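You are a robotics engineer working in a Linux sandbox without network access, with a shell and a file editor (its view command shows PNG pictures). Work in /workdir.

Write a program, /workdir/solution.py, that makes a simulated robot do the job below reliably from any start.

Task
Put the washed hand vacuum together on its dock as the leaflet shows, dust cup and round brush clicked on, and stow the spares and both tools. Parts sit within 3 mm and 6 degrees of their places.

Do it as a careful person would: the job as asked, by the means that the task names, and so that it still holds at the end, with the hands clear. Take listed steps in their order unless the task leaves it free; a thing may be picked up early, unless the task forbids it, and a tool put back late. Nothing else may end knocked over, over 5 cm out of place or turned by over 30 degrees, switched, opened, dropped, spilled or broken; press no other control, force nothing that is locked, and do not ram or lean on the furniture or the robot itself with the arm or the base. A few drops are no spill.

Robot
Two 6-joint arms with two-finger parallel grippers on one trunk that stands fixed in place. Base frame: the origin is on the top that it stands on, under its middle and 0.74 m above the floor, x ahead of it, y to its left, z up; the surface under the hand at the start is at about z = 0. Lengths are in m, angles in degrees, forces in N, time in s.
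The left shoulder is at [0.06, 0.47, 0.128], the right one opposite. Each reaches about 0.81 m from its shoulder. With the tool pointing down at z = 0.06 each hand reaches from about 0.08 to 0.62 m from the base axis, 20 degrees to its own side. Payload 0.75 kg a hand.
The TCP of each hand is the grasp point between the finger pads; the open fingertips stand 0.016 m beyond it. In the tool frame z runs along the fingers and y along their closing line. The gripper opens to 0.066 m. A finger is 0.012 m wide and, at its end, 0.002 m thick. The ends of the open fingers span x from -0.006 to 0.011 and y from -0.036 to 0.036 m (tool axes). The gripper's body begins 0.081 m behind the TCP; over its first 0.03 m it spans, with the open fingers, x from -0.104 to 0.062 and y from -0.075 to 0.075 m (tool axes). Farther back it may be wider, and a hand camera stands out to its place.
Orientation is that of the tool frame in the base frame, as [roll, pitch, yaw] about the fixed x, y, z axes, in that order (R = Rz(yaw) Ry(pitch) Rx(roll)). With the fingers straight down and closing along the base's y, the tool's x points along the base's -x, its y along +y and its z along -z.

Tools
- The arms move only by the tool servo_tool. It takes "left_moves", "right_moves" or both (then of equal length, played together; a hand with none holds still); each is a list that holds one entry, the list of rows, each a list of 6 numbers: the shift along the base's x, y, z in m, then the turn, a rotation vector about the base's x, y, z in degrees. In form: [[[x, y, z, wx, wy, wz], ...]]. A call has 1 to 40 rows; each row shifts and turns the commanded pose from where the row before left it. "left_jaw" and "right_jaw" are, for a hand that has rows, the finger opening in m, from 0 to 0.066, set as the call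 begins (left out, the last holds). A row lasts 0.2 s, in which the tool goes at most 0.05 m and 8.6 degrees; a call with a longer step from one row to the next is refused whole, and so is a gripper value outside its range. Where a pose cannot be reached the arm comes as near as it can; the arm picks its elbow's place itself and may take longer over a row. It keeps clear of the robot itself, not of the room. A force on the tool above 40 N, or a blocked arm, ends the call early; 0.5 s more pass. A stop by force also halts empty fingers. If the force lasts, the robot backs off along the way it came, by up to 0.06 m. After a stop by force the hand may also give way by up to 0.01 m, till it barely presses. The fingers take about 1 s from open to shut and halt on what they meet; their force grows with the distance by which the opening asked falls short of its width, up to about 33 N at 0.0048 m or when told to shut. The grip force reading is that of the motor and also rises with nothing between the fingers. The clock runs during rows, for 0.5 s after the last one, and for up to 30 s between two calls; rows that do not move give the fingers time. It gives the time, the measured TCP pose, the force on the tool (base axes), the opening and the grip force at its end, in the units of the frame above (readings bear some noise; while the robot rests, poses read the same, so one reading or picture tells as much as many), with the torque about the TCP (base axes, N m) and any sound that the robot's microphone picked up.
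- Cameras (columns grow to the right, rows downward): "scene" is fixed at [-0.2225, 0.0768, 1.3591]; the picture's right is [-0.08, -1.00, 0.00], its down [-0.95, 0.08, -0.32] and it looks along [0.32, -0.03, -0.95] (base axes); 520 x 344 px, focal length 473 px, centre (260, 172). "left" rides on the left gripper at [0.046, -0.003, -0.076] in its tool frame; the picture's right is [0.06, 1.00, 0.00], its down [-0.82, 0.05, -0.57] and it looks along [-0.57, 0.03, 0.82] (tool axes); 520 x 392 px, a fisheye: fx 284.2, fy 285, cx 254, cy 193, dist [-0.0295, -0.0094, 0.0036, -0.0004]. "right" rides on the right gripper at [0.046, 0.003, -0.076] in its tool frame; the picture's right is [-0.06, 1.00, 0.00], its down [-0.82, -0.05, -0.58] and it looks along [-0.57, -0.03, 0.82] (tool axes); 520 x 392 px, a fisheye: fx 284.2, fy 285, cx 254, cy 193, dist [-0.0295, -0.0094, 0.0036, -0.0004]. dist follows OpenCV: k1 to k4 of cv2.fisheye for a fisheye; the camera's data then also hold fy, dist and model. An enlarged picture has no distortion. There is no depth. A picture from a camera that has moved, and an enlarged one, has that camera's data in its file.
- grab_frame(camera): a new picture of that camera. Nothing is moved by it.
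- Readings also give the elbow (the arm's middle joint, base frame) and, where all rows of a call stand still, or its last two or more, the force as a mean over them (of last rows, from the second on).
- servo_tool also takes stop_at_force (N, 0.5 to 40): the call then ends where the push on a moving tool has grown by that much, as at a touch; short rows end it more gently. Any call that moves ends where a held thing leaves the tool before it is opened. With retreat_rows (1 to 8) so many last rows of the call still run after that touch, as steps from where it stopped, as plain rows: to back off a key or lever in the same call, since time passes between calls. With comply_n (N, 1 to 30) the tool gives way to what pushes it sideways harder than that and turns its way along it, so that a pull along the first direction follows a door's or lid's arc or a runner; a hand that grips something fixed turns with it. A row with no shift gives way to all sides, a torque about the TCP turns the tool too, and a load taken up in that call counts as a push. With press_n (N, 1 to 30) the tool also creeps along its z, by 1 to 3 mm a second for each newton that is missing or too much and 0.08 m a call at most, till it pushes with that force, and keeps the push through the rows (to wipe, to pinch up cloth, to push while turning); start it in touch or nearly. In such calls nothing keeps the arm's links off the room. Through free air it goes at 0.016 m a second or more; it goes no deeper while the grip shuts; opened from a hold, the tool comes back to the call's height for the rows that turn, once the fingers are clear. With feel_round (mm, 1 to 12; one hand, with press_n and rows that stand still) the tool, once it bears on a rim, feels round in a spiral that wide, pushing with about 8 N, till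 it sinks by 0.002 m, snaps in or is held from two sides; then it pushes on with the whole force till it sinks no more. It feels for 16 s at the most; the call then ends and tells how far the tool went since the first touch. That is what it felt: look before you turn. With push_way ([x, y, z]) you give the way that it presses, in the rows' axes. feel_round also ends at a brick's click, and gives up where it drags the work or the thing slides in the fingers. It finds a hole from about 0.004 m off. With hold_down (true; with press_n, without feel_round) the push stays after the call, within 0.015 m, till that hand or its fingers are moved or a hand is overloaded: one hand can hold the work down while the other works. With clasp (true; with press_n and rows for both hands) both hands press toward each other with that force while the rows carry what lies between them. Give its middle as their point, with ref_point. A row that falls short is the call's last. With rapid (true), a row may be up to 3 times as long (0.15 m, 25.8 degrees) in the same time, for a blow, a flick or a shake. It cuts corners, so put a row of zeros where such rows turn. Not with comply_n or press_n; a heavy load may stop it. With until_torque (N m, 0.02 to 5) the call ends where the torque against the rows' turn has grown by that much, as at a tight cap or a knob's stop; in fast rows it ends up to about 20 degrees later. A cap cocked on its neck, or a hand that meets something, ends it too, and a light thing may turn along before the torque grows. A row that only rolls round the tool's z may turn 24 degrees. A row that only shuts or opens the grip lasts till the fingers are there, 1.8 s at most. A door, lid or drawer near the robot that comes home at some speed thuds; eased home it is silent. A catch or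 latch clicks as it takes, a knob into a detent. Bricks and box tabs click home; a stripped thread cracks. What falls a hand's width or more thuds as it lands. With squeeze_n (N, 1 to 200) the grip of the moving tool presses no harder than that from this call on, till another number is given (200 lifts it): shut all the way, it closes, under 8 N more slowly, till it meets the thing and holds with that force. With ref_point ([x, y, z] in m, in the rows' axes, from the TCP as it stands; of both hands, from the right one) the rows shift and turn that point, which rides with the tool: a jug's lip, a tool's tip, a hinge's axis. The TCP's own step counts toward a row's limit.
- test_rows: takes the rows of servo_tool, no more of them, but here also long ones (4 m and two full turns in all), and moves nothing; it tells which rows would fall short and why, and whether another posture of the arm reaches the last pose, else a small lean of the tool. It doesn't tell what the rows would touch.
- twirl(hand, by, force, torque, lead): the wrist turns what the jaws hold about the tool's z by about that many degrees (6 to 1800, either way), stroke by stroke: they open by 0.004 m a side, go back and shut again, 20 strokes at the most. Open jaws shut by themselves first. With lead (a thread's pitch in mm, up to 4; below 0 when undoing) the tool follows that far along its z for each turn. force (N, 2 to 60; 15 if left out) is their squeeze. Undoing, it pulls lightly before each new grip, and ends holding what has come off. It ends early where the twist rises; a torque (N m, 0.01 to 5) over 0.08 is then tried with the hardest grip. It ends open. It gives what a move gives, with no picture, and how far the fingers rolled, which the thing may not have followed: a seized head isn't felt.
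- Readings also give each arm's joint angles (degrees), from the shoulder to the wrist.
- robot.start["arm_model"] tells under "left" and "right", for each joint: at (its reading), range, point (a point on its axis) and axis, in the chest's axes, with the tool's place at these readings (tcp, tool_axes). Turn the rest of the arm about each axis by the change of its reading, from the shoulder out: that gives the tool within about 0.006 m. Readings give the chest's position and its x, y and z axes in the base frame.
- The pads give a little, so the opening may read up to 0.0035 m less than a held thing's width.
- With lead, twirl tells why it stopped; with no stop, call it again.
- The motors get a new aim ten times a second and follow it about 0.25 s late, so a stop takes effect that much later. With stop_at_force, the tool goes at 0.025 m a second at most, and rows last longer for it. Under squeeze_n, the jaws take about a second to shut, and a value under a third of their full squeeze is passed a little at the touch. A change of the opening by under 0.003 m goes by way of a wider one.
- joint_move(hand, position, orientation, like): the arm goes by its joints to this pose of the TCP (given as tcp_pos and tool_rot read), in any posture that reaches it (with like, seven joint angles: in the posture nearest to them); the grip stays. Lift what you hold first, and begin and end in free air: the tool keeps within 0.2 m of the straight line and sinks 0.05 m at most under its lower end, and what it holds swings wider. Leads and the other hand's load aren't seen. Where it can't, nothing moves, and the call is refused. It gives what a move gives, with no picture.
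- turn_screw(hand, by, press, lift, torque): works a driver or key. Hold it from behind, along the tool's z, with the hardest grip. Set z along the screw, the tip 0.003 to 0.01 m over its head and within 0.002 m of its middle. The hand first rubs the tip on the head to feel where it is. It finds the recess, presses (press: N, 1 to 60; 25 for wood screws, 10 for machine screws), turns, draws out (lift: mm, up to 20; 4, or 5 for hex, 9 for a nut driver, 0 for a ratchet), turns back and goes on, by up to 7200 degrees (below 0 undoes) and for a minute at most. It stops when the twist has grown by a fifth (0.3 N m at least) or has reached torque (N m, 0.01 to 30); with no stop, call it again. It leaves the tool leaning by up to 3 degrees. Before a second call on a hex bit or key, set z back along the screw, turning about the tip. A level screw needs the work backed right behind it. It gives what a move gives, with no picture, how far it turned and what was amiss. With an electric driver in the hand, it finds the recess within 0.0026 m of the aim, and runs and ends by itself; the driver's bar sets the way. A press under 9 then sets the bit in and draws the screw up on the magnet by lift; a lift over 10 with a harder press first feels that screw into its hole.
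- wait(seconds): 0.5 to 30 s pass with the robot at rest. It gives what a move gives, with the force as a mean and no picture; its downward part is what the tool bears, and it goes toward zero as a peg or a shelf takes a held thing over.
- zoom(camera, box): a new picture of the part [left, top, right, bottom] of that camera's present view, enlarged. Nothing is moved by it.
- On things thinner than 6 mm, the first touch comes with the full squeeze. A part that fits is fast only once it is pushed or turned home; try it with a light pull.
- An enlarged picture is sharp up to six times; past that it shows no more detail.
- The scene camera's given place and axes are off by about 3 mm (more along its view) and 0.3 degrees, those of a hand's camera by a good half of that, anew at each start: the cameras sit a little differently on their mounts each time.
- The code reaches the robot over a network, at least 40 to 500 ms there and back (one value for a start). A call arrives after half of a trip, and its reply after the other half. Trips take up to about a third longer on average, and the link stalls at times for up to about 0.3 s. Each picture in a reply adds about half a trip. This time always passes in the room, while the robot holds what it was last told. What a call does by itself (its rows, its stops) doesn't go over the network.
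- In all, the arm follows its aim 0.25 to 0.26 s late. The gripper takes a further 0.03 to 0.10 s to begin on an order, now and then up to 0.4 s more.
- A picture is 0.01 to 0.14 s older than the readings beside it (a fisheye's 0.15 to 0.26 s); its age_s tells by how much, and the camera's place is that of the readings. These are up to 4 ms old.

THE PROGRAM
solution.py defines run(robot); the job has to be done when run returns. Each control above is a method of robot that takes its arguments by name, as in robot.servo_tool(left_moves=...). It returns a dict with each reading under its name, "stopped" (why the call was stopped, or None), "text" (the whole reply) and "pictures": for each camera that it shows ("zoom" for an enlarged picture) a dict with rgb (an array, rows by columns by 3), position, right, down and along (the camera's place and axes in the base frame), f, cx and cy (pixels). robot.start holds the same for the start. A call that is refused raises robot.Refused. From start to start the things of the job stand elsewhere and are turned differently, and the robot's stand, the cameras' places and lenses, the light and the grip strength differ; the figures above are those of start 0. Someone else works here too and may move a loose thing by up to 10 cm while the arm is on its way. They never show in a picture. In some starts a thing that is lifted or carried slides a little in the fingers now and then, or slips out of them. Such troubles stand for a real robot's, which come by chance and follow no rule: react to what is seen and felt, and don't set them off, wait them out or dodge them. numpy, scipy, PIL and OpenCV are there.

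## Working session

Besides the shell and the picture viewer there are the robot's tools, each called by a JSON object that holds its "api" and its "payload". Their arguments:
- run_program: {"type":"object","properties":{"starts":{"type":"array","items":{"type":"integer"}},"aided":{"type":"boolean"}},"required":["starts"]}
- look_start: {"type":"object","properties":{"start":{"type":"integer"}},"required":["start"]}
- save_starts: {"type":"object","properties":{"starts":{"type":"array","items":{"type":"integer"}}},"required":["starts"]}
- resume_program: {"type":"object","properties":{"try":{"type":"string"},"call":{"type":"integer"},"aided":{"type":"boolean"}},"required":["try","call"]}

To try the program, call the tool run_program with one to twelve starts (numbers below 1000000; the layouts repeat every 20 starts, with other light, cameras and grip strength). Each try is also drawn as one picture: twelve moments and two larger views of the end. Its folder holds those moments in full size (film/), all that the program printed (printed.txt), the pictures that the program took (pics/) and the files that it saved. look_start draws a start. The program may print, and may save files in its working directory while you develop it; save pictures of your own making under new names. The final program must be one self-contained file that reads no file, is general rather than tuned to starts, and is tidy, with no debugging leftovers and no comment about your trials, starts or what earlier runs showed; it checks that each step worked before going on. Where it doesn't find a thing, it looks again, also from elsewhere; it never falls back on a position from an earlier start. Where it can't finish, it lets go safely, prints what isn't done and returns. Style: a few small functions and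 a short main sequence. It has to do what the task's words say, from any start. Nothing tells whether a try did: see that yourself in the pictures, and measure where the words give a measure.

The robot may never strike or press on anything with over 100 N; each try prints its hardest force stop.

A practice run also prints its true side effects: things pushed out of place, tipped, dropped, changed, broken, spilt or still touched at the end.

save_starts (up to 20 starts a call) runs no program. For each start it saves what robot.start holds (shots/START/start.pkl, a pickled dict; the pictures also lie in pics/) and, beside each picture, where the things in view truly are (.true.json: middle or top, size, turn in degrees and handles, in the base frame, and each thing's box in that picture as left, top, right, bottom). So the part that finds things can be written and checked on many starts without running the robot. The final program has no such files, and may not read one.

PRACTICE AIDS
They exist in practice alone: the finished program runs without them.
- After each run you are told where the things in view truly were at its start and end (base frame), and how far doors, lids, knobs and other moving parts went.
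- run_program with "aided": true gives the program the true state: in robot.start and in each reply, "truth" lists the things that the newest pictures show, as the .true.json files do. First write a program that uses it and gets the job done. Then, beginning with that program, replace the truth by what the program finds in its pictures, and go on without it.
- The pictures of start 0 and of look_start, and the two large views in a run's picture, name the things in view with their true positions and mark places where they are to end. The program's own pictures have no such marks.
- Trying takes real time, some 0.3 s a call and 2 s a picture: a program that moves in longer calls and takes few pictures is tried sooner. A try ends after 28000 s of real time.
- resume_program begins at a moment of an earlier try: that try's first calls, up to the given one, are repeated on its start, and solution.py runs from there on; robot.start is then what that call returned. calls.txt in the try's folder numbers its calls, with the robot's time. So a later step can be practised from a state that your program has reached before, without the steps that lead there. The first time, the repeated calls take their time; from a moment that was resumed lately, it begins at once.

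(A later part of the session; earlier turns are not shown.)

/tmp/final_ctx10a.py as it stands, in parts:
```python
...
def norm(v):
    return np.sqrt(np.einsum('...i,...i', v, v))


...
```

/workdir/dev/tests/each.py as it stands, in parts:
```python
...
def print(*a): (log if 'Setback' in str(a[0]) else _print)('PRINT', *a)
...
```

{"api": "run_program", "payload": {"starts": [260,261,262,263,264,265,266,267,268,269,270,271]}}

```text
start 260: the program ran to its end; ended at 842 s after 584 calls; force stops 0; side effects: none; picture: runs/054_start260/film.png
truly, at the start (base frame, m): charging dock middle [0.348, 0.055, 0.026], turned -70.0 degrees; motor unit middle [0.271, 0.321, 0.067], turned -169.0 degrees; scent disc middle [0.177, 0.055, 0.006], turned 124.0 degrees; pleated filter middle [0.192, 0.304, 0.028], turned 110.0 degrees; mesh guard middle [0.512, -0.278, 0.026], turned 123.0 degrees; spare battery middle [0.135, -0.169, 0.031], turned -19.0 degrees; pleated filter middle [0.128, 0.228, 0.028], turned 161.0 degrees; crevice tool middle [0.308, -0.173, 0.058], turned 11.0 degrees; upholstery tool middle [0.463, -0.209, 0.03], turned -88.0 degrees; dust cup middle [0.098, 0.034, 0.053], turned -85.0 degrees; round dusting brush middle [0.221, -0.228, 0.028], turned -166.0 degrees; leaflet middle [0.583, 0.04, 0.133], turned -90.0 degrees
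truly, at the end (base frame, m): charging dock middle [0.348, 0.055, 0.026], turned -70.0 degrees; motor unit middle [0.348, 0.055, 0.075], turned 160.0 degrees; pleated filter middle [0.307, 0.17, 0.036], turned 131.0 degrees; mesh guard middle [0.349, 0.055, 0.167], turned 131.0 degrees; spare battery middle [0.325, 0.117, 0.039], turned -71.0 degrees; crevice tool middle [0.369, -0.004, 0.09], turned 110.0 degrees; upholstery tool middle [0.387, -0.053, 0.062], turned -71.0 degrees; dust cup middle [0.348, 0.055, 0.186], turned -67.0 degrees; round dusting brush middle [0.348, 0.055, 0.247], turned 135.0 degrees
The hand vacuum is together on its dock, and the spares and tools are stowed.

start 261: the program ran to its end; ended at 819 s after 638 calls; force stops 0; side effects: none; picture: runs/054_start261/film.png
truly, at the start (base frame, m): charging dock middle [0.33, 0.05, 0.026], turned -86.0 degrees; motor unit middle [0.186, 0.061, 0.067], turned -115.0 degrees; scent disc middle [0.178, -0.065, 0.006], turned -32.0 degrees; pleated filter middle [0.139, 0.244, 0.028], turned 131.0 degrees; mesh guard middle [0.305, -0.256, 0.026], turned 91.0 degrees; spare battery middle [0.34, -0.167, 0.031], turned 76.0 degrees; pleated filter middle [0.308, 0.364, 0.028], turned -179.0 degrees; crevice tool middle [0.108, 0.022, 0.058], turned 103.0 degrees; upholstery tool middle [0.426, -0.334, 0.03], turned -113.0 degrees; dust cup middle [0.488, 0.221, 0.053], turned 102.0 degrees; round dusting brush middle [0.147, -0.207, 0.028], turned 42.0 degrees; leaflet middle [0.546, -0.066, 0.133], turned -83.0 degrees
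truly, at the end (base frame, m): charging dock middle [0.33, 0.05, 0.026], turned -86.0 degrees; motor unit middle [0.33, 0.049, 0.075], turned -40.0 degrees; pleated filter middle [0.322, 0.171, 0.036], turned 166.0 degrees; mesh guard middle [0.33, 0.049, 0.167], turned 64.0 degrees; spare battery middle [0.326, 0.115, 0.039], turned 94.0 degrees; crevice tool middle [0.335, -0.013, 0.09], turned 94.0 degrees; upholstery tool middle [0.339, -0.066, 0.062], turned -87.0 degrees; dust cup middle [0.33, 0.049, 0.186], turned 93.0 degrees; round dusting brush middle [0.33, 0.049, 0.247], turned 77.0 degrees
Setback: the motor slipped out of the fingers.
The hand vacuum is together on its dock, and the spares and tools are stowed.

start 262: the program ran to its end; ended at 859 s after 609 calls; force stops 0; side effects: none; picture: runs/054_start262/film.png
truly, at the start (base frame, m): charging dock middle [0.352, 0.112, 0.026], turned -87.0 degrees; motor unit middle [0.218, 0.276, 0.067], turned 2.0 degrees; scent disc middle [0.378, -0.139, 0.006], turned 21.0 degrees; pleated filter middle [0.375, 0.309, 0.028], turned -118.0 degrees; mesh guard middle [0.225, 0.182, 0.026], turned 108.0 degrees; spare battery middle [0.241, 0.102, 0.031], turned 34.0 degrees; pleated filter middle [0.472, 0.191, 0.028], turned 76.0 degrees; crevice tool middle [0.129, -0.019, 0.058], turned -68.0 degrees; upholstery tool middle [0.253, -0.004, 0.03], turned 0.0 degrees; dust cup middle [0.503, 0.443, 0.053], turned 11.0 degrees; round dusting brush middle [0.454, -0.211, 0.028], turned -12.0 degrees; leaflet middle [0.618, 0.103, 0.133], turned -89.0 degrees
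truly, at the end (base frame, m): charging dock middle [0.353, 0.112, 0.026], turned -87.0 degrees; motor unit middle [0.353, 0.111, 0.075], turned 5.0 degrees; pleated filter middle [0.346, 0.233, 0.036], turned -130.0 degrees; mesh guard middle [0.354, 0.11, 0.167], turned 126.0 degrees; spare battery middle [0.35, 0.177, 0.039], turned -87.0 degrees; crevice tool middle [0.356, 0.048, 0.09], turned -87.0 degrees; upholstery tool middle [0.359, -0.004, 0.062], turned 93.0 degrees; dust cup middle [0.353, 0.111, 0.186], turned -31.0 degrees; round dusting brush middle [0.353, 0.111, 0.247], turned 109.0 degrees
The hand vacuum is together on its dock, and the spares and tools are stowed.

start 263: the program ran to its end; ended at 868 s after 631 calls; force stops 0; side effects: none; picture: runs/054_start263/film.png
truly, at the start (base frame, m): charging dock middle [0.334, -0.06, 0.026], turned -90.0 degrees; motor unit middle [0.366, 0.159, 0.067], turned -124.0 degrees; scent disc middle [0.445, 0.13, 0.006], turned -98.0 degrees; pleated filter middle [0.225, 0.034, 0.028], turned 153.0 degrees; mesh guard middle [0.432, -0.283, 0.026], turned -143.0 degrees; spare battery middle [0.156, 0.049, 0.031], turned 25.0 degrees; pleated filter middle [0.35, 0.348, 0.028], turned -63.0 degrees; crevice tool middle [0.295, -0.368, 0.058], turned 112.0 degrees; upholstery tool middle [0.157, -0.255, 0.03], turned -141.0 degrees; dust cup middle [0.192, 0.203, 0.053], turned -158.0 degrees; round dusting brush middle [0.441, 0.012, 0.028], turned -174.0 degrees; leaflet middle [0.583, -0.06, 0.133], turned -90.0 degrees
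truly, at the end (base frame, m): charging dock middle [0.334, -0.06, 0.026], turned -90.0 degrees; motor unit middle [0.335, -0.06, 0.075], turned -141.0 degrees; mesh guard middle [0.334, -0.061, 0.167], turned -143.0 degrees; spare battery middle [0.335, 0.005, 0.039], turned 90.0 degrees; pleated filter middle [0.334, 0.061, 0.036], turned -149.0 degrees; crevice tool middle [0.333, -0.124, 0.09], turned -89.0 degrees; upholstery tool middle [0.334, -0.176, 0.062], turned -90.0 degrees; dust cup middle [0.335, -0.06, 0.186], turned -175.0 degrees; round dusting brush middle [0.335, -0.06, 0.247], turned -159.0 degrees
Setback: the guard is not where it was.
The hand vacuum is together on its dock, and the spares and tools are stowed.

start 264: the program ran to its end; ended at 1181 s after 723 calls; force stops 0; side effects: none; picture: runs/054_start264/film.png
truly, at the start (base frame, m): charging dock middle [0.353, 0.026, 0.026], turned 89.0 degrees; motor unit middle [0.199, 0.092, 0.067], turned 23.0 degrees; scent disc middle [0.148, 0.0, 0.006], turned 162.0 degrees; pleated filter middle [0.064, 0.219, 0.028], turned -149.0 degrees; mesh guard middle [0.221, 0.272, 0.026], turned 77.0 degrees; spare battery middle [0.32, -0.203, 0.031], turned 130.0 degrees; pleated filter middle [0.176, -0.13, 0.028], turned -96.0 degrees; crevice tool middle [0.418, -0.183, 0.058], turned -156.0 degrees; upholstery tool middle [0.221, -0.041, 0.03], turned 18.0 degrees; dust cup middle [0.336, 0.23, 0.053], turned -25.0 degrees; round dusting brush middle [0.347, -0.286, 0.028], turned -131.0 degrees; leaflet middle [0.564, 0.016, 0.133], turned -92.0 degrees
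truly, at the end (base frame, m): charging dock middle [0.353, 0.026, 0.026], turned 89.0 degrees; motor unit middle [0.352, 0.026, 0.075], turned 36.0 degrees; pleated filter middle [0.35, -0.095, 0.036], turned 147.0 degrees; mesh guard middle [0.352, 0.026, 0.167], turned 43.0 degrees; spare battery middle [0.351, -0.04, 0.039], turned -91.0 degrees; crevice tool middle [0.354, 0.09, 0.09], turned -91.0 degrees; upholstery tool middle [0.356, 0.142, 0.062], turned -91.0 degrees; dust cup middle [0.352, 0.026, 0.186], turned -71.0 degrees; round dusting brush middle [0.352, 0.026, 0.247], turned 157.0 degrees
Setback: the guard is not where it was.
The hand vacuum is together on its dock, and the spares and tools are stowed.

start 265: the program ran to its end; ended at 923 s after 612 calls; force stops 0; side effects: none; picture: runs/054_start265/film.png
truly, at the start (base frame, m): charging dock middle [0.334, 0.04, 0.026], turned -90.0 degrees; motor unit middle [0.219, 0.308, 0.067], turned 1.0 degrees; scent disc middle [0.432, -0.059, 0.006], turned 61.0 degrees; pleated filter middle [0.158, 0.117, 0.028], turned 169.0 degrees; mesh guard middle [0.284, -0.18, 0.026], turned -130.0 degrees; spare battery middle [0.36, -0.157, 0.031], turned -7.0 degrees; pleated filter middle [0.223, 0.167, 0.028], turned 151.0 degrees; crevice tool middle [0.241, 0.004, 0.058], turned 6.0 degrees; upholstery tool middle [0.309, -0.256, 0.03], turned -5.0 degrees; dust cup middle [0.305, 0.326, 0.053], turned -70.0 degrees; round dusting brush middle [0.1, -0.037, 0.028], turned -96.0 degrees; leaflet middle [0.573, -0.004, 0.133], turned -88.0 degrees
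truly, at the end (base frame, m): charging dock middle [0.334, 0.04, 0.026], turned -90.0 degrees; motor unit middle [0.334, 0.04, 0.075], turned -12.0 degrees; pleated filter middle [0.334, 0.161, 0.036], turned 152.0 degrees; mesh guard middle [0.334, 0.042, 0.167], turned -71.0 degrees; spare battery middle [0.334, 0.106, 0.039], turned 90.0 degrees; crevice tool middle [0.335, -0.024, 0.09], turned 90.0 degrees; upholstery tool middle [0.335, -0.076, 0.062], turned 90.0 degrees; dust cup middle [0.334, 0.04, 0.186], turned -116.0 degrees; round dusting brush middle [0.334, 0.04, 0.247], turned -21.0 degrees
The hand vacuum is together on its dock, and the spares and tools are stowed.

start 266: the program ran to its end; ended at 957 s after 571 calls; force stops 0; side effects: none; picture: runs/054_start266/film.png
truly, at the start (base frame, m): charging dock middle [0.385, 0.049, 0.026], turned -83.0 degrees; motor unit middle [0.411, 0.429, 0.067], turned -81.0 degrees; scent disc middle [0.217, 0.261, 0.006], turned -89.0 degrees; pleated filter middle [0.43, 0.316, 0.028], turned 50.0 degrees; mesh guard middle [0.253, 0.17, 0.026], turned -54.0 degrees; spare battery middle [0.199, 0.049, 0.031], turned 74.0 degrees; pleated filter middle [0.301, 0.314, 0.028], turned 4.0 degrees; crevice tool middle [0.221, -0.139, 0.058], turned 173.0 degrees; upholstery tool middle [0.307, -0.233, 0.03], turned -29.0 degrees; dust cup middle [0.16, 0.162, 0.053], turned 26.0 degrees; round dusting brush middle [0.244, -0.046, 0.028], turned 80.0 degrees; leaflet middle [0.576, 0.015, 0.133], turned -90.0 degrees
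truly, at the end (base frame, m): charging dock middle [0.385, 0.049, 0.026], turned -83.0 degrees; motor unit middle [0.385, 0.049, 0.075], turned -134.0 degrees; mesh guard middle [0.385, 0.05, 0.167], turned -4.0 degrees; spare battery middle [0.378, 0.114, 0.039], turned 97.0 degrees; pleated filter middle [0.371, 0.17, 0.036], turned -10.0 degrees; crevice tool middle [0.392, -0.014, 0.09], turned -84.0 degrees; upholstery tool middle [0.398, -0.065, 0.062], turned -84.0 degrees; dust cup middle [0.385, 0.049, 0.186], turned 18.0 degrees; round dusting brush middle [0.385, 0.049, 0.247], turned 65.0 degrees
The hand vacuum is together on its dock, and the spares and tools are stowed.

start 267: the program ran to its end; ended at 967 s after 618 calls; force stops 0; side effects: none; picture: runs/054_start267/film.png
truly, at the start (base frame, m): charging dock middle [0.345, 0.02, 0.026], turned -91.0 degrees; motor unit middle [0.477, 0.181, 0.067], turned -154.0 degrees; scent disc middle [0.384, 0.269, 0.006], turned -24.0 degrees; pleated filter middle [0.264, 0.256, 0.028], turned -69.0 degrees; mesh guard middle [0.164, 0.089, 0.026], turned 160.0 degrees; spare battery middle [0.222, -0.334, 0.031], turned -35.0 degrees; pleated filter middle [0.173, -0.037, 0.028], turned 155.0 degrees; crevice tool middle [0.249, -0.027, 0.058], turned 89.0 degrees; upholstery tool middle [0.384, -0.18, 0.03], turned -13.0 degrees; dust cup middle [0.535, 0.331, 0.053], turned 59.0 degrees; round dusting brush middle [0.399, -0.27, 0.028], turned -89.0 degrees; leaflet middle [0.633, -0.01, 0.133], turned -90.0 degrees
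truly, at the end (base frame, m): charging dock middle [0.345, 0.02, 0.026], turned -91.0 degrees; motor unit middle [0.346, 0.019, 0.075], turned 174.0 degrees; pleated filter middle [0.348, 0.141, 0.036], turned -40.0 degrees; mesh guard middle [0.346, 0.018, 0.167], turned 170.0 degrees; spare battery middle [0.346, 0.085, 0.039], turned -92.0 degrees; crevice tool middle [0.344, -0.044, 0.09], turned 89.0 degrees; upholstery tool middle [0.343, -0.096, 0.062], turned 89.0 degrees; dust cup middle [0.346, 0.019, 0.186], turned 25.0 degrees; round dusting brush middle [0.346, 0.019, 0.247], turned -165.0 degrees
Setback: the guard is not where it was.
The hand vacuum is together on its dock, and the spares and tools are stowed.

start 268: the program ran to its end; ended at 927 s after 663 calls; force stops 0; side effects: none; picture: runs/054_start268/film.png
truly, at the start (base frame, m): charging dock middle [0.425, -0.053, 0.026], turned -90.0 degrees; motor unit middle [0.169, 0.091, 0.067], turned -46.0 degrees; scent disc middle [0.401, 0.264, 0.006], turned -60.0 degrees; pleated filter middle [0.557, 0.302, 0.028], turned -68.0 degrees; mesh guard middle [0.088, -0.127, 0.026], turned 123.0 degrees; spare battery middle [0.14, -0.278, 0.031], turned 20.0 degrees; pleated filter middle [0.29, 0.178, 0.028], turned -108.0 degrees; crevice tool middle [0.398, -0.362, 0.058], turned -92.0 degrees; upholstery tool middle [0.335, -0.385, 0.03], turned 73.0 degrees; dust cup middle [0.213, 0.2, 0.053], turned 114.0 degrees; round dusting brush middle [0.286, -0.119, 0.028], turned 48.0 degrees; leaflet middle [0.621, -0.036, 0.133], turned -87.0 degrees
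truly, at the end (base frame, m): charging dock middle [0.425, -0.053, 0.026], turned -90.0 degrees; motor unit middle [0.426, -0.053, 0.075], turned -72.0 degrees; mesh guard middle [0.426, -0.052, 0.167], turned 111.0 degrees; spare battery middle [0.425, 0.012, 0.039], turned -91.0 degrees; pleated filter middle [0.426, 0.068, 0.036], turned -62.0 degrees; crevice tool middle [0.425, -0.116, 0.09], turned -90.0 degrees; upholstery tool middle [0.425, -0.169, 0.062], turned 89.0 degrees; dust cup middle [0.426, -0.053, 0.186], turned 81.0 degrees; round dusting brush middle [0.426, -0.053, 0.247], turned 140.0 degrees
The hand vacuum is together on its dock, and the spares and tools are stowed.

start 269: the program ran to its end; ended at 878 s after 604 calls; force stops 0; side effects: none; picture: runs/054_start269/film.png
truly, at the start (base frame, m): charging dock middle [0.239, 0.045, 0.026], turned 90.0 degrees; motor unit middle [0.308, 0.426, 0.067], turned 111.0 degrees; scent disc middle [0.15, 0.254, 0.006], turned -129.0 degrees; pleated filter middle [0.234, 0.331, 0.028], turned 14.0 degrees; mesh guard middle [0.088, 0.243, 0.026], turned 12.0 degrees; spare battery middle [0.116, 0.162, 0.031], turned 56.0 degrees; pleated filter middle [0.355, 0.244, 0.028], turned 124.0 degrees; crevice tool middle [0.356, -0.002, 0.058], turned -96.0 degrees; upholstery tool middle [0.088, 0.02, 0.03], turned 41.0 degrees; dust cup middle [0.006, 0.251, 0.053], turned -29.0 degrees; round dusting brush middle [0.298, -0.18, 0.028], turned 172.0 degrees; leaflet middle [0.52, 0.12, 0.133], turned -92.0 degrees
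truly, at the end (base frame, m): charging dock middle [0.239, 0.045, 0.026], turned 90.0 degrees; motor unit middle [0.239, 0.045, 0.075], turned 52.0 degrees; pleated filter middle [0.24, -0.076, 0.036], turned -167.0 degrees; mesh guard middle [0.238, 0.045, 0.167], turned 97.0 degrees; spare battery middle [0.239, -0.02, 0.039], turned 90.0 degrees; crevice tool middle [0.24, 0.109, 0.09], turned -89.0 degrees; upholstery tool middle [0.239, 0.161, 0.062], turned 91.0 degrees; dust cup middle [0.239, 0.045, 0.186], turned 5.0 degrees; round dusting brush middle [0.239, 0.045, 0.247], turned -114.0 degrees
The hand vacuum is together on its dock, and the spares and tools are stowed.

start 270: the program ran to its end; ended at 825 s after 648 calls; force stops 0; side effects: none; picture: runs/054_start270/film.png
truly, at the start (base frame, m): charging dock middle [0.317, 0.059, 0.026], turned -88.0 degrees; motor unit middle [0.316, 0.307, 0.067], turned -90.0 degrees; scent disc middle [0.126, 0.21, 0.006], turned -144.0 degrees; pleated filter middle [0.388, 0.257, 0.028], turned -63.0 degrees; mesh guard middle [0.178, 0.079, 0.026], turned 115.0 degrees; spare battery middle [0.186, -0.144, 0.031], turned -27.0 degrees; pleated filter middle [0.261, 0.395, 0.028], turned 31.0 degrees; crevice tool middle [0.173, -0.224, 0.058], turned 91.0 degrees; upholstery tool middle [0.135, -0.02, 0.03], turned -96.0 degrees; dust cup middle [0.409, 0.41, 0.053], turned 110.0 degrees; round dusting brush middle [0.28, -0.3, 0.028], turned 39.0 degrees; leaflet middle [0.56, 0.04, 0.133], turned -87.0 degrees
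truly, at the end (base frame, m): charging dock middle [0.317, 0.059, 0.026], turned -88.0 degrees; motor unit middle [0.317, 0.059, 0.075], turned -118.0 degrees; mesh guard middle [0.317, 0.059, 0.167], turned 144.0 degrees; spare battery middle [0.316, 0.124, 0.039], turned -89.0 degrees; pleated filter middle [0.314, 0.18, 0.036], turned 16.0 degrees; crevice tool middle [0.318, -0.005, 0.09], turned 93.0 degrees; upholstery tool middle [0.32, -0.058, 0.062], turned -88.0 degrees; dust cup middle [0.317, 0.059, 0.186], turned 65.0 degrees; round dusting brush middle [0.317, 0.059, 0.247], turned -40.0 degrees
The hand vacuum is together on its dock, and the spares and tools are stowed.

start 271: the program ran to its end; ended at 843 s after 626 calls; force stops 0; side effects: none; picture: runs/054_start271/film.png
truly, at the start (base frame, m): charging dock middle [0.317, 0.044, 0.026], turned -92.0 degrees; motor unit middle [0.141, 0.207, 0.067], turned -19.0 degrees; scent disc middle [0.184, 0.046, 0.006], turned -100.0 degrees; pleated filter middle [0.068, -0.11, 0.028], turned 63.0 degrees; mesh guard middle [0.195, -0.209, 0.026], turned -126.0 degrees; spare battery middle [0.329, -0.234, 0.031], turned 167.0 degrees; pleated filter middle [0.252, 0.275, 0.028], turned -178.0 degrees; crevice tool middle [0.004, -0.132, 0.058], turned 96.0 degrees; upholstery tool middle [0.301, -0.357, 0.03], turned 45.0 degrees; dust cup middle [0.083, 0.116, 0.053], turned -136.0 degrees; round dusting brush middle [0.168, -0.061, 0.028], turned -53.0 degrees; leaflet middle [0.52, -0.138, 0.133], turned -91.0 degrees
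truly, at the end (base frame, m): charging dock middle [0.317, 0.044, 0.026], turned -92.0 degrees; motor unit middle [0.317, 0.043, 0.075], turned -13.0 degrees; pleated filter middle [0.322, 0.165, 0.036], turned 130.0 degrees; mesh guard middle [0.318, 0.042, 0.167], turned 126.0 degrees; spare battery middle [0.319, 0.11, 0.039], turned 88.0 degrees; crevice tool middle [0.313, -0.02, 0.09], turned 89.0 degrees; upholstery tool middle [0.313, -0.071, 0.062], turned 87.0 degrees; dust cup middle [0.317, 0.043, 0.186], turned -116.0 degrees; round dusting brush middle [0.317, 0.043, 0.247], turned -17.0 degrees; leaflet middle [0.52, -0.138, 0.133], turned -91.0 degrees
The hand vacuum is together on its dock, and the spares and tools are stowed.
```

View /workdir/runs/054_start261/film.png

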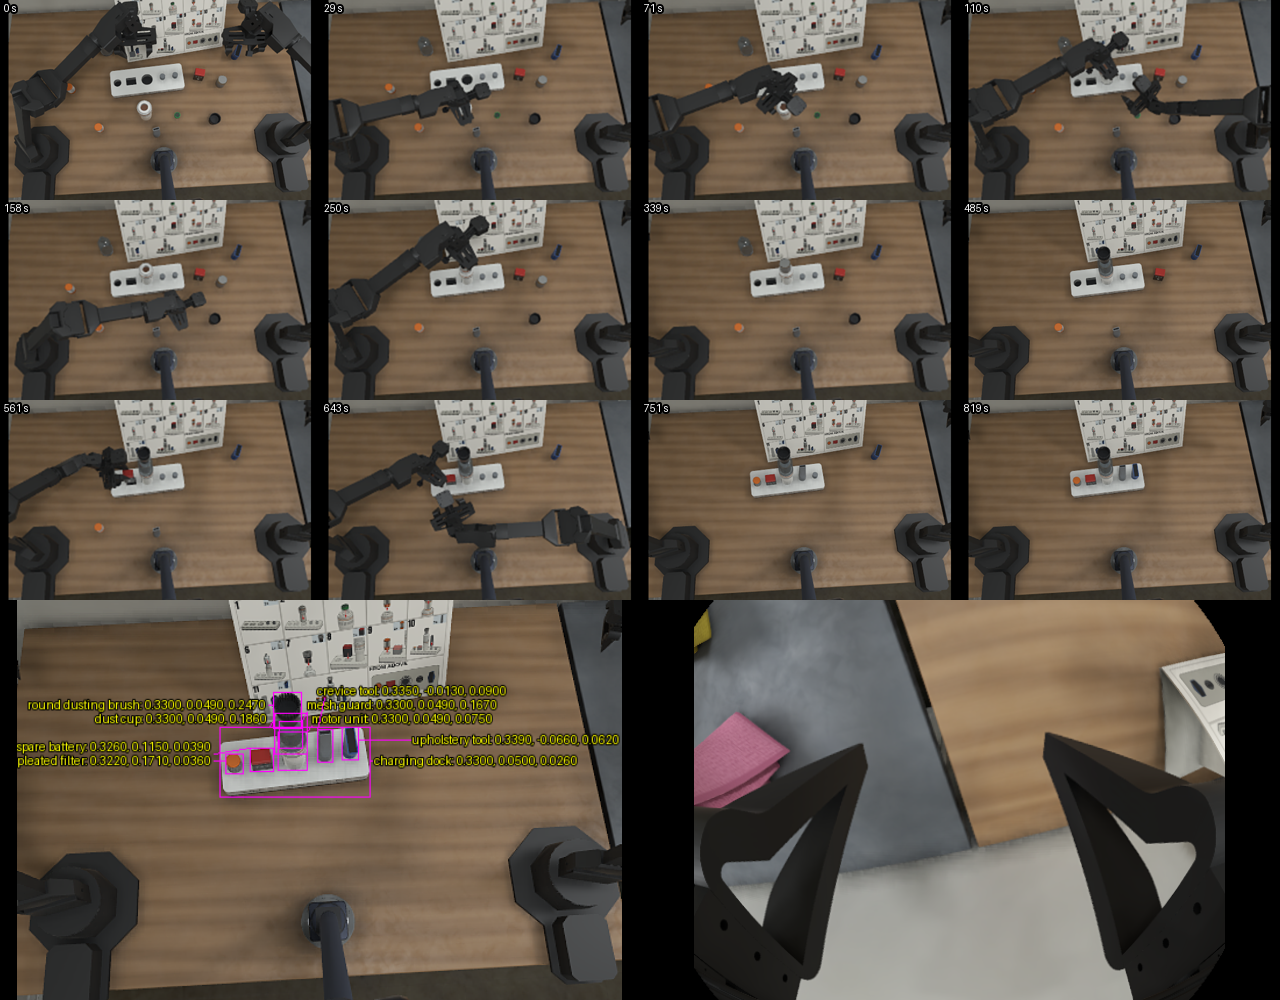

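```bash
cd /workdir/dev; cp ../solution.py /tmp/final_ctx11a.py; cp ../solution.py /workdir/dev/final_054.py; ls ../runs/054_start261; head -30 ../runs/054_start261/calls.txt; cat verify.py; cat knocks.py
```

```text
calls.txt
film
film.png
pics
printed.txt
solution.py
1 4.3 s servo_tool
2 7.5 s servo_tool
3 7.6 s grab_frame
4 7.8 s grab_frame
5 9.0 s zoom
6 11.4 s zoom
7 11.9 s zoom
8 12.6 s zoom
9 13.6 s zoom
10 14.2 s zoom
11 14.6 s zoom
12 14.9 s zoom
13 15.2 s zoom
14 15.6 s zoom
15 16.0 s zoom
16 16.7 s zoom
17 17.3 s zoom
18 17.6 s zoom
19 17.8 s zoom
20 18.0 s zoom
21 23.3 s servo_tool
22 23.4 s grab_frame
23 25.5 s servo_tool
24 25.5 s grab_frame
25 27.4 s servo_tool
26 27.4 s zoom
27 29.0 s servo_tool
28 29.1 s zoom
29 30.8 s servo_tool
30 33.5 s servo_tool
from lib import *
for d in sorted(glob.glob('/workdir/runs/%03d_*'%int(sys.argv[1]))):
    o=pickle.load(open(d+'/out.pkl','rb')); best={}
    docks=[t for c in o['calls'] for t in c[3].get('truth') or [] if t['name']=='charging dock']; D=tpose(docks[-1])
    for c in o['calls']:
        for t in c[3].get('truth') or []:
            for s in STEPS:
                if NAMES.get(t['name'])==s.kind:
                    e=norm(carry(D,np.array([s.x*MM,0,s.home*MM])+SHAPES[s.kind].middle)-t['centre'])/MM
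                    if s.kind!='filter' or e<15: best[s.name]=(e,t['tilt'],0 if SHAPES[s.kind].round else abs((t['yaw']-docks[-1]['yaw']+90)%180-90))
    snaps='%d-%d'%tuple(sum(str(c[3].get('heard')).count(w) for c in o['calls']) for w in ('snap','pop')); thuds=sum('thud' in str(c[3].get('heard')) for c in o['calls'])
    print(d[-8:],' '.join('%.0f/%d/%d'%best.get(s.name,(99,9,9)) for s in STEPS),'snaps',snaps,'thuds',thuds,'dock moved %.0f'%(norm(np.array(docks[0]['centre'])-docks[-1]['centre'])/MM))
import sys,glob,pickle,numpy as np
NAMES={'charging dock':'dock','motor unit':'motor','scent disc':'disc','pleated filter':'filter','mesh guard':'guard','spare battery':'battery','crevice tool':'crevice','upholstery tool':'upholstery','dust cup':'cup','round dusting brush':'brush','leaflet':'leaflet'}
for d in sorted(glob.glob('/workdir/runs/%03d_start*'%int(sys.argv[1]))):
    o=pickle.load(open(d+'/out.pkl','rb')); L=[l.split() for l in open(d+'/log.txt') if l[0].isdigit()]
    cur=[(int(w[0]),w[3]) for w in L if w[2] in('=====','fetch')]; drops=[int(w[0]) for w in L if w[2]=='DROP' or 'slipped' in w]
    last={}; out=[]
    for n,name,kw,r in o['calls']:
        if name=='servo_tool': continue
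        for t in r.get('truth') or []:
            k=NAMES[t['name']]; c=np.array(t['centre']); S=last.setdefault(k,[])
            near=min(S,key=lambda s:np.linalg.norm(s[0]-c),default=None)
            if near is not None and np.linalg.norm(near[0]-c)<0.006: near[0],near[1]=c,n; continue
            if len(S)<1+(k=='filter'): S.append([c,n]); continue
            if k=='filter': near=min(S,key=lambda s:(any(np.linalg.norm(s[0]-x['centre'])<0.006 for x in r['truth']),np.linalg.norm(s[0]-c)))
            kinds=[x for m,x in cur if m<=near[1]][-1:]+[x for m,x in cur if near[1]<m<=n]
            if k not in kinds: out.append('%s %d-%d by %s%s %dmm t%d'%(k,near[1],n,'/'.join(kinds),' (drop)' if any(near[1]-3<=x<=n for x in drops) else '',np.linalg.norm(near[0]-c)*1000,t['tilt']))
            near[0],near[1]=c,n
    print(d.split('start')[1],'; '.join(out))
```

```bash
cd /workdir/dev; ls ../runs/054_start260/film | head -20; cat > _q.py <<'E'
import numpy as np
from PIL import Image
import glob
E={260:((.348,.055,-70),[(.348,.055),(.349,.055),(.348,.055),(.348,.055),(.325,.117,-71),(.307,.17),(.369,-.004,110),(.387,-.053,-71)]),
261:((.33,.05,-86),[(.33,.049),(.33,.049),(.33,.049),(.33,.049),(.326,.115,94),(.322,.171),(.335,-.013,94),(.339,-.066,-87)]),
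262:((.353,.112,-87),[(.353,.111),(.354,.11),(.353,.111),(.353,.111),(.35,.177,-87),(.346,.233),(.356,.048,-87),(.359,-.004,93)]),
263:((.334,-.06,-90),[(.335,-.06),(.334,-.061),(.335,-.06),(.335,-.06),(.335,.005,90),(.334,.061),(.333,-.124,-89),(.334,-.176,-90)]),
264:((.353,.026,89),[(.352,.026),(.352,.026),(.352,.026),(.352,.026),(.351,-.04,-91),(.35,-.095),(.354,.09,-91),(.356,.142,-91)]),
265:((.334,.04,-90),[(.334,.04),(.334,.042),(.334,.04),(.334,.04),(.334,.106,90),(.334,.161),(.335,-.024,90),(.335,-.076,90)]),
266:((.385,.049,-83),[(.385,.049),(.385,.05),(.385,.049),(.385,.049),(.378,.114,97),(.371,.17),(.392,-.014,-84),(.398,-.065,-84)]),
267:((.345,.02,-91),[(.346,.019),(.346,.018),(.346,.019),(.346,.019),(.346,.085,-92),(.348,.141),(.344,-.044,89),(.343,-.096,89)]),
268:((.425,-.053,-90),[(.426,-.053),(.426,-.052),(.426,-.053),(.426,-.053),(.425,.012,-91),(.426,.068),(.425,-.116,-90),(.425,-.169,89)]),
269:((.239,.045,90),[(.239,.045),(.238,.045),(.239,.045),(.239,.045),(.239,-.02,90),(.24,-.076),(.24,.109,-89),(.239,.161,91)]),
270:((.317,.059,-88),[(.317,.059),(.317,.059),(.317,.059),(.317,.059),(.316,.124,-89),(.314,.18),(.318,-.005,93),(.32,-.058,-88)]),
271:((.317,.044,-92),[(.317,.043),(.318,.042),(.317,.043),(.317,.043),(.319,.11,88),(.322,.165),(.313,-.02,89),(.313,-.071,87)])}
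X=[0,0,0,0,-66,-122,64,116]
for s,(d,ps) in E.items():
    a=np.radians(d[2]); u=np.array([np.cos(a),np.sin(a)])
    print(s,' '.join('%.1f'%np.linalg.norm((np.array(p[:2])-d[:2])*1000-x*u)+('/%d'%abs((p[2]-d[2]+90)%180-90) if len(p)>2 else '') for p,x in zip(ps,X)))
ims=[Image.open(f'/workdir/runs/054_start{s}/film.png').crop((17,600,622,1000)).crop((150,20,470,260)) for s in E]
fs=[sorted(glob.glob(f'/workdir/runs/054_start{s}/film/*'))for s in E]
print(fs[0][-3:])
M=Image.new('RGB',(320*4,240*3))
for i,im in enumerate(ims): M.paste(im,(i%4*320,i//4*240))
M.save('/tmp/m.png')
E
python3 _q.py; ls ../runs/054_start260/pics | tail -5;  ls ../runs/054_start260/pics | wc -l
```

```text
00_0s.png
01_38s.png
02_78s.png
03_128s.png
04_174s.png
05_265s.png
06_358s.png
07_482s.png
08_536s.png
09_652s.png
10_732s.png
11_842s.png
260 0.0 1.0 0.0 0.0 0.4/1 0.8 1.4/0 1.2/1
261 1.0 1.0 1.0 1.0 1.0/0 0.9 1.0/0 1.0/1
262 1.0 2.2 1.0 1.0 1.0/0 1.0 0.4/0 0.2/0
263 1.0 1.0 1.0 1.0 1.4/0 1.0 1.0/1 0.0/0
264 1.0 1.0 1.0 1.0 0.8/0 1.3 0.1/0 1.0/0
265 0.0 2.0 0.0 0.0 0.0/0 1.0 1.0/0 1.0/0
266 0.0 1.0 0.0 0.0 1.2/0 0.9 1.0/1 1.6/1
267 1.4 2.2 1.4 1.4 1.0/1 1.3 0.1/0 0.0/0
268 1.0 1.4 1.0 1.0 1.0/1 1.4 1.0/0 0.0/1
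269 0.0 1.0 0.0 0.0 1.0/0 1.4 1.0/1 0.0/1
270 0.0 0.0 0.0 0.0 1.6/1 1.6 1.2/1 1.5/0
271 1.0 2.2 1.0 1.0 0.3/0 1.2 1.8/1 0.9/1
['/workdir/runs/054_start260/film/09_652s.png', '/workdir/runs/054_start260/film/10_732s.png', '/workdir/runs/054_start260/film/11_842s.png']
631_zoom.png
632_zoom.json
632_zoom.png
633_zoom.json
633_zoom.png
512
```

View /tmp/m.png

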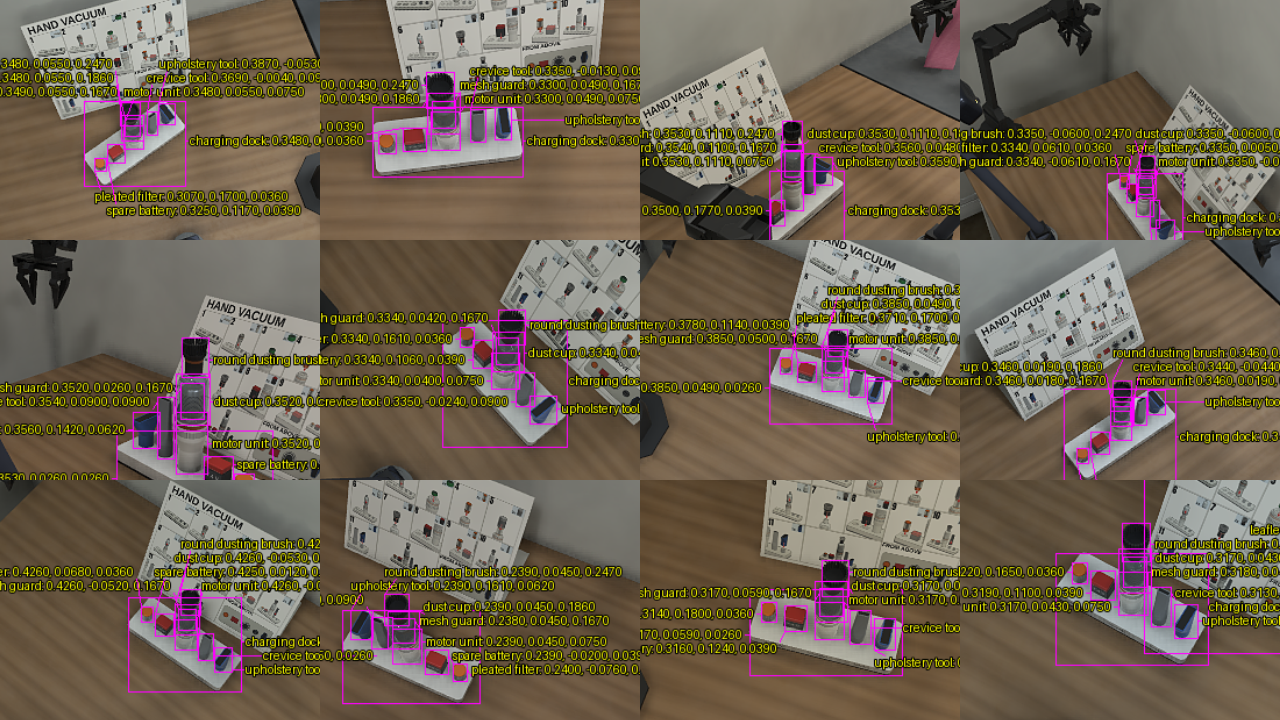

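```bash
cd /workdir/dev; cat > hidden.py <<'E'
import sys,glob,json,re,numpy as np
from PIL import Image,ImageDraw
run=int(sys.argv[1]); D={int(a.split(':')[0]):[float(v) for v in a.split(':')[1].split(',')] for a in sys.argv[2:]}
M=Image.new('RGB',(200*6,200*((2*len(D)+5)//6)))
for i,(s,d) in enumerate(D.items()):
    for k,(z,test) in enumerate([(0.129,lambda c:c[1]>1.12*c[0] and c[1]>c[2]*1.03),(0.184,lambda c:c[0]>2.2*c[2] and c[0]>1.4*c[1])]):
        best=None
        for j in sorted(glob.glob('/workdir/runs/%03d_start%d/pics/*_zoom.json'%(run,s))):
            c=json.load(open(j))
            if c['position'][2]<1: continue
            v=np.array([*d,z])-c['position']; x,y,w=[v@c[a] for a in('right','down','along')]
            u,r=c['cx']+c['f']*x/w,c['cy']+c['f']*y/w
            if c['f']<1800 or not(30<u<2*c['cx']-30 and 30<r<2*c['cy']-30): continue
            im=Image.open(j[:-5]+'.png').convert('RGB'); a=np.asarray(im).astype(float)
            col=a[int(r)-8:int(r)+2,int(u)-5:int(u)+5].mean((0,1))
            if test(col): h=c['f']*0.04/w; best=(im.crop((int(u-h),int(r-h*0.8),int(u+h),int(r+h*1.2))).resize((200,200)),j)
        n=2*i+k
        if best:
            ImageDraw.Draw(best[0]).text((3,3),'%d %s'%(s,best[1].split('/')[-1][:3]),fill='yellow'); M.paste(best[0],(n%6*200,n//6*200))
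M.save('/tmp/m.png')
E
timeout 500 python3 hidden.py 54 260:.348,.055 261:.33,.049 262:.353,.111 263:.335,-.06 264:.352,.026 265:.334,.04 266:.385,.049 267:.346,.019 268:.426,-.053 269:.239,.045 270:.317,.059 271:.317,.043
```

```text
/workdir/dev/hidden.py:15: RuntimeWarning: Mean of empty slice.
  col=a[int(r)-8:int(r)+2,int(u)-5:int(u)+5].mean((0,1))
numpy/_core/_methods.py:136: RuntimeWarning: invalid value encountered in divide
  ret = um.true_divide(
```

View /tmp/m.png

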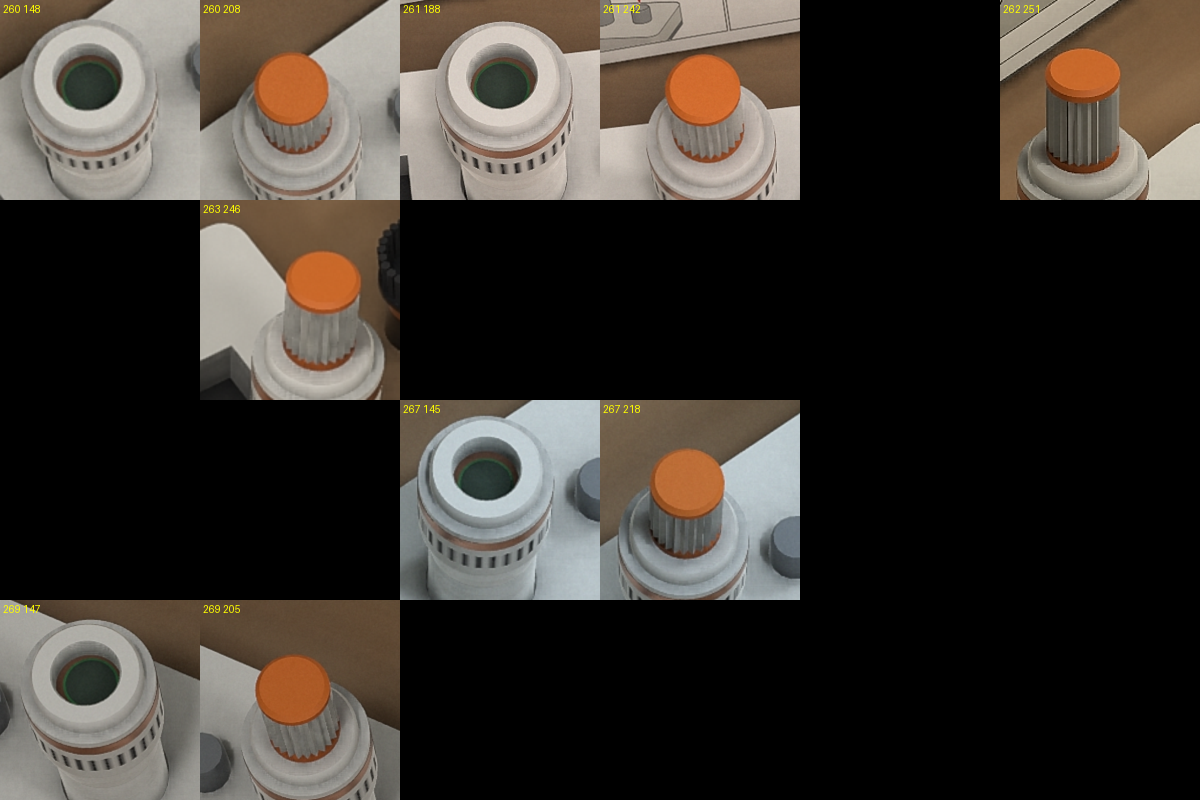

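```bash
cd /workdir/dev; cat > hidden.py <<'E'
import sys,glob,json,re,numpy as np
from PIL import Image,ImageDraw
run=int(sys.argv[1]); D={int(a.split(':')[0]):[float(v) for v in a.split(':')[1].split(',')] for a in sys.argv[2:]}
M=Image.new('RGB',(200*6,200*((2*len(D)+5)//6)))
for i,(s,d) in enumerate(D.items()):
    best=[None,None]
    for j in sorted(glob.glob('/workdir/runs/%03d_start%d/pics/*_zoom.json'%(run,s))):
        c=json.load(open(j)); im=None
        if int(j.split('/')[-1].split('_')[0])>480: continue
        for k,z in enumerate([0.129,0.184]):
            v=np.array([*d,z])-c['position']; x,y,w=[v@c[a] for a in('right','down','along')]
            if w<0.02: continue
            u,r=c['cx']+c['f']*x/w,c['cy']+c['f']*y/w
            im=im or Image.open(j[:-5]+'.png')
            if c['f']/w<1500 or not(30<u<im.width-30 and 30<r<im.height-30): continue
            h=c['f']*0.04/w; crop=im.convert('RGB').crop((int(u-h),int(r-h*0.8),int(u+h),int(r+h*1.2))).resize((200,200))
            a=np.asarray(crop).astype(float)[45:115,65:135]+5; R,G,B=a.transpose(2,0,1)
            n=((G>1.2*R)&(G>1.08*B)).sum() if k==0 else ((R>2.6*B)&(R>1.6*G)).sum()/12
            if n>60: best[k]=(crop,j)
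    for k,b in enumerate(best):
        n=2*i+k
        if b: ImageDraw.Draw(b[0]).text((3,3),'%d %s'%(s,b[1].split('/')[-1][:3]),fill='yellow'); M.paste(b[0],(n%6*200,n//6*200))
M.save('/tmp/m.png')
E
timeout 500 python3 hidden.py 54 260:.348,.055 261:.33,.049 262:.353,.111 263:.335,-.06 264:.352,.026 265:.334,.04 266:.385,.049 267:.346,.019 268:.426,-.053 269:.239,.045 270:.317,.059 271:.317,.043
```

```text
(no output)
```

View /tmp/m.png

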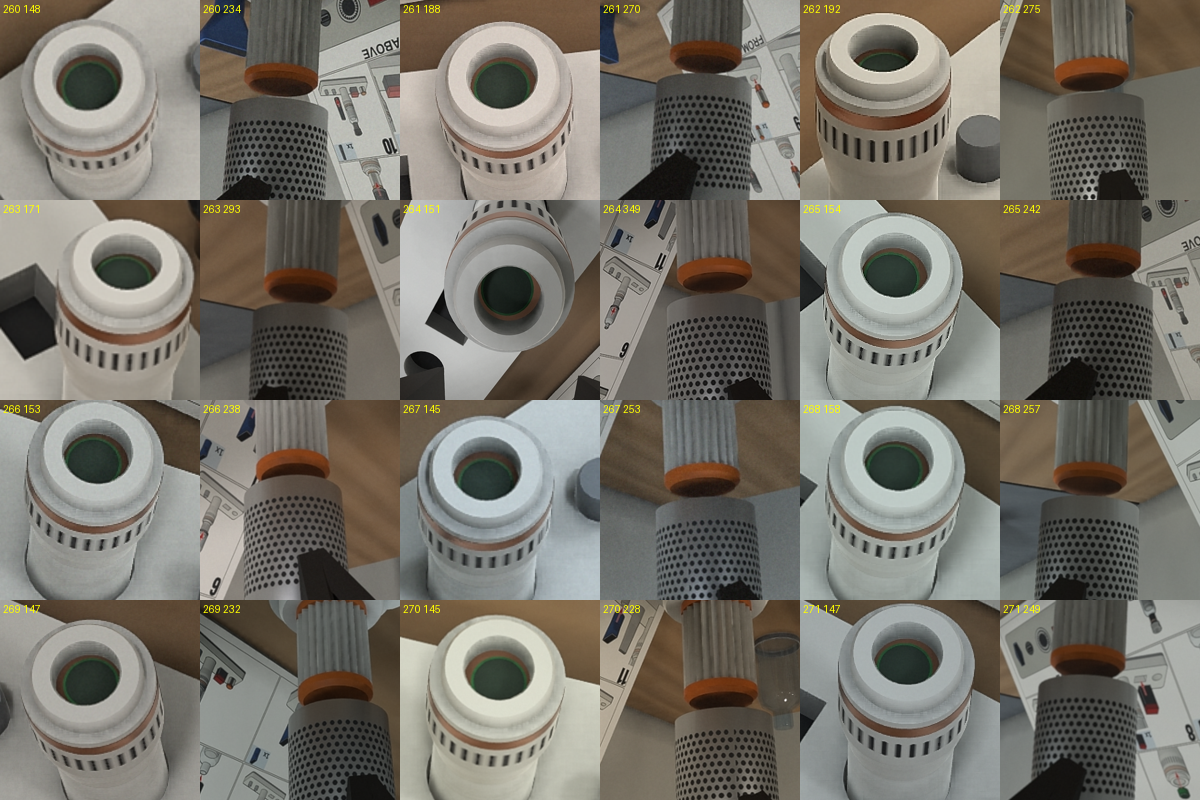

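```bash
cd /workdir; cmp solution.py dev/final_054.py && echo same; ls runs | tail -3
```

```text
same
054_start269
054_start270
054_start271
```

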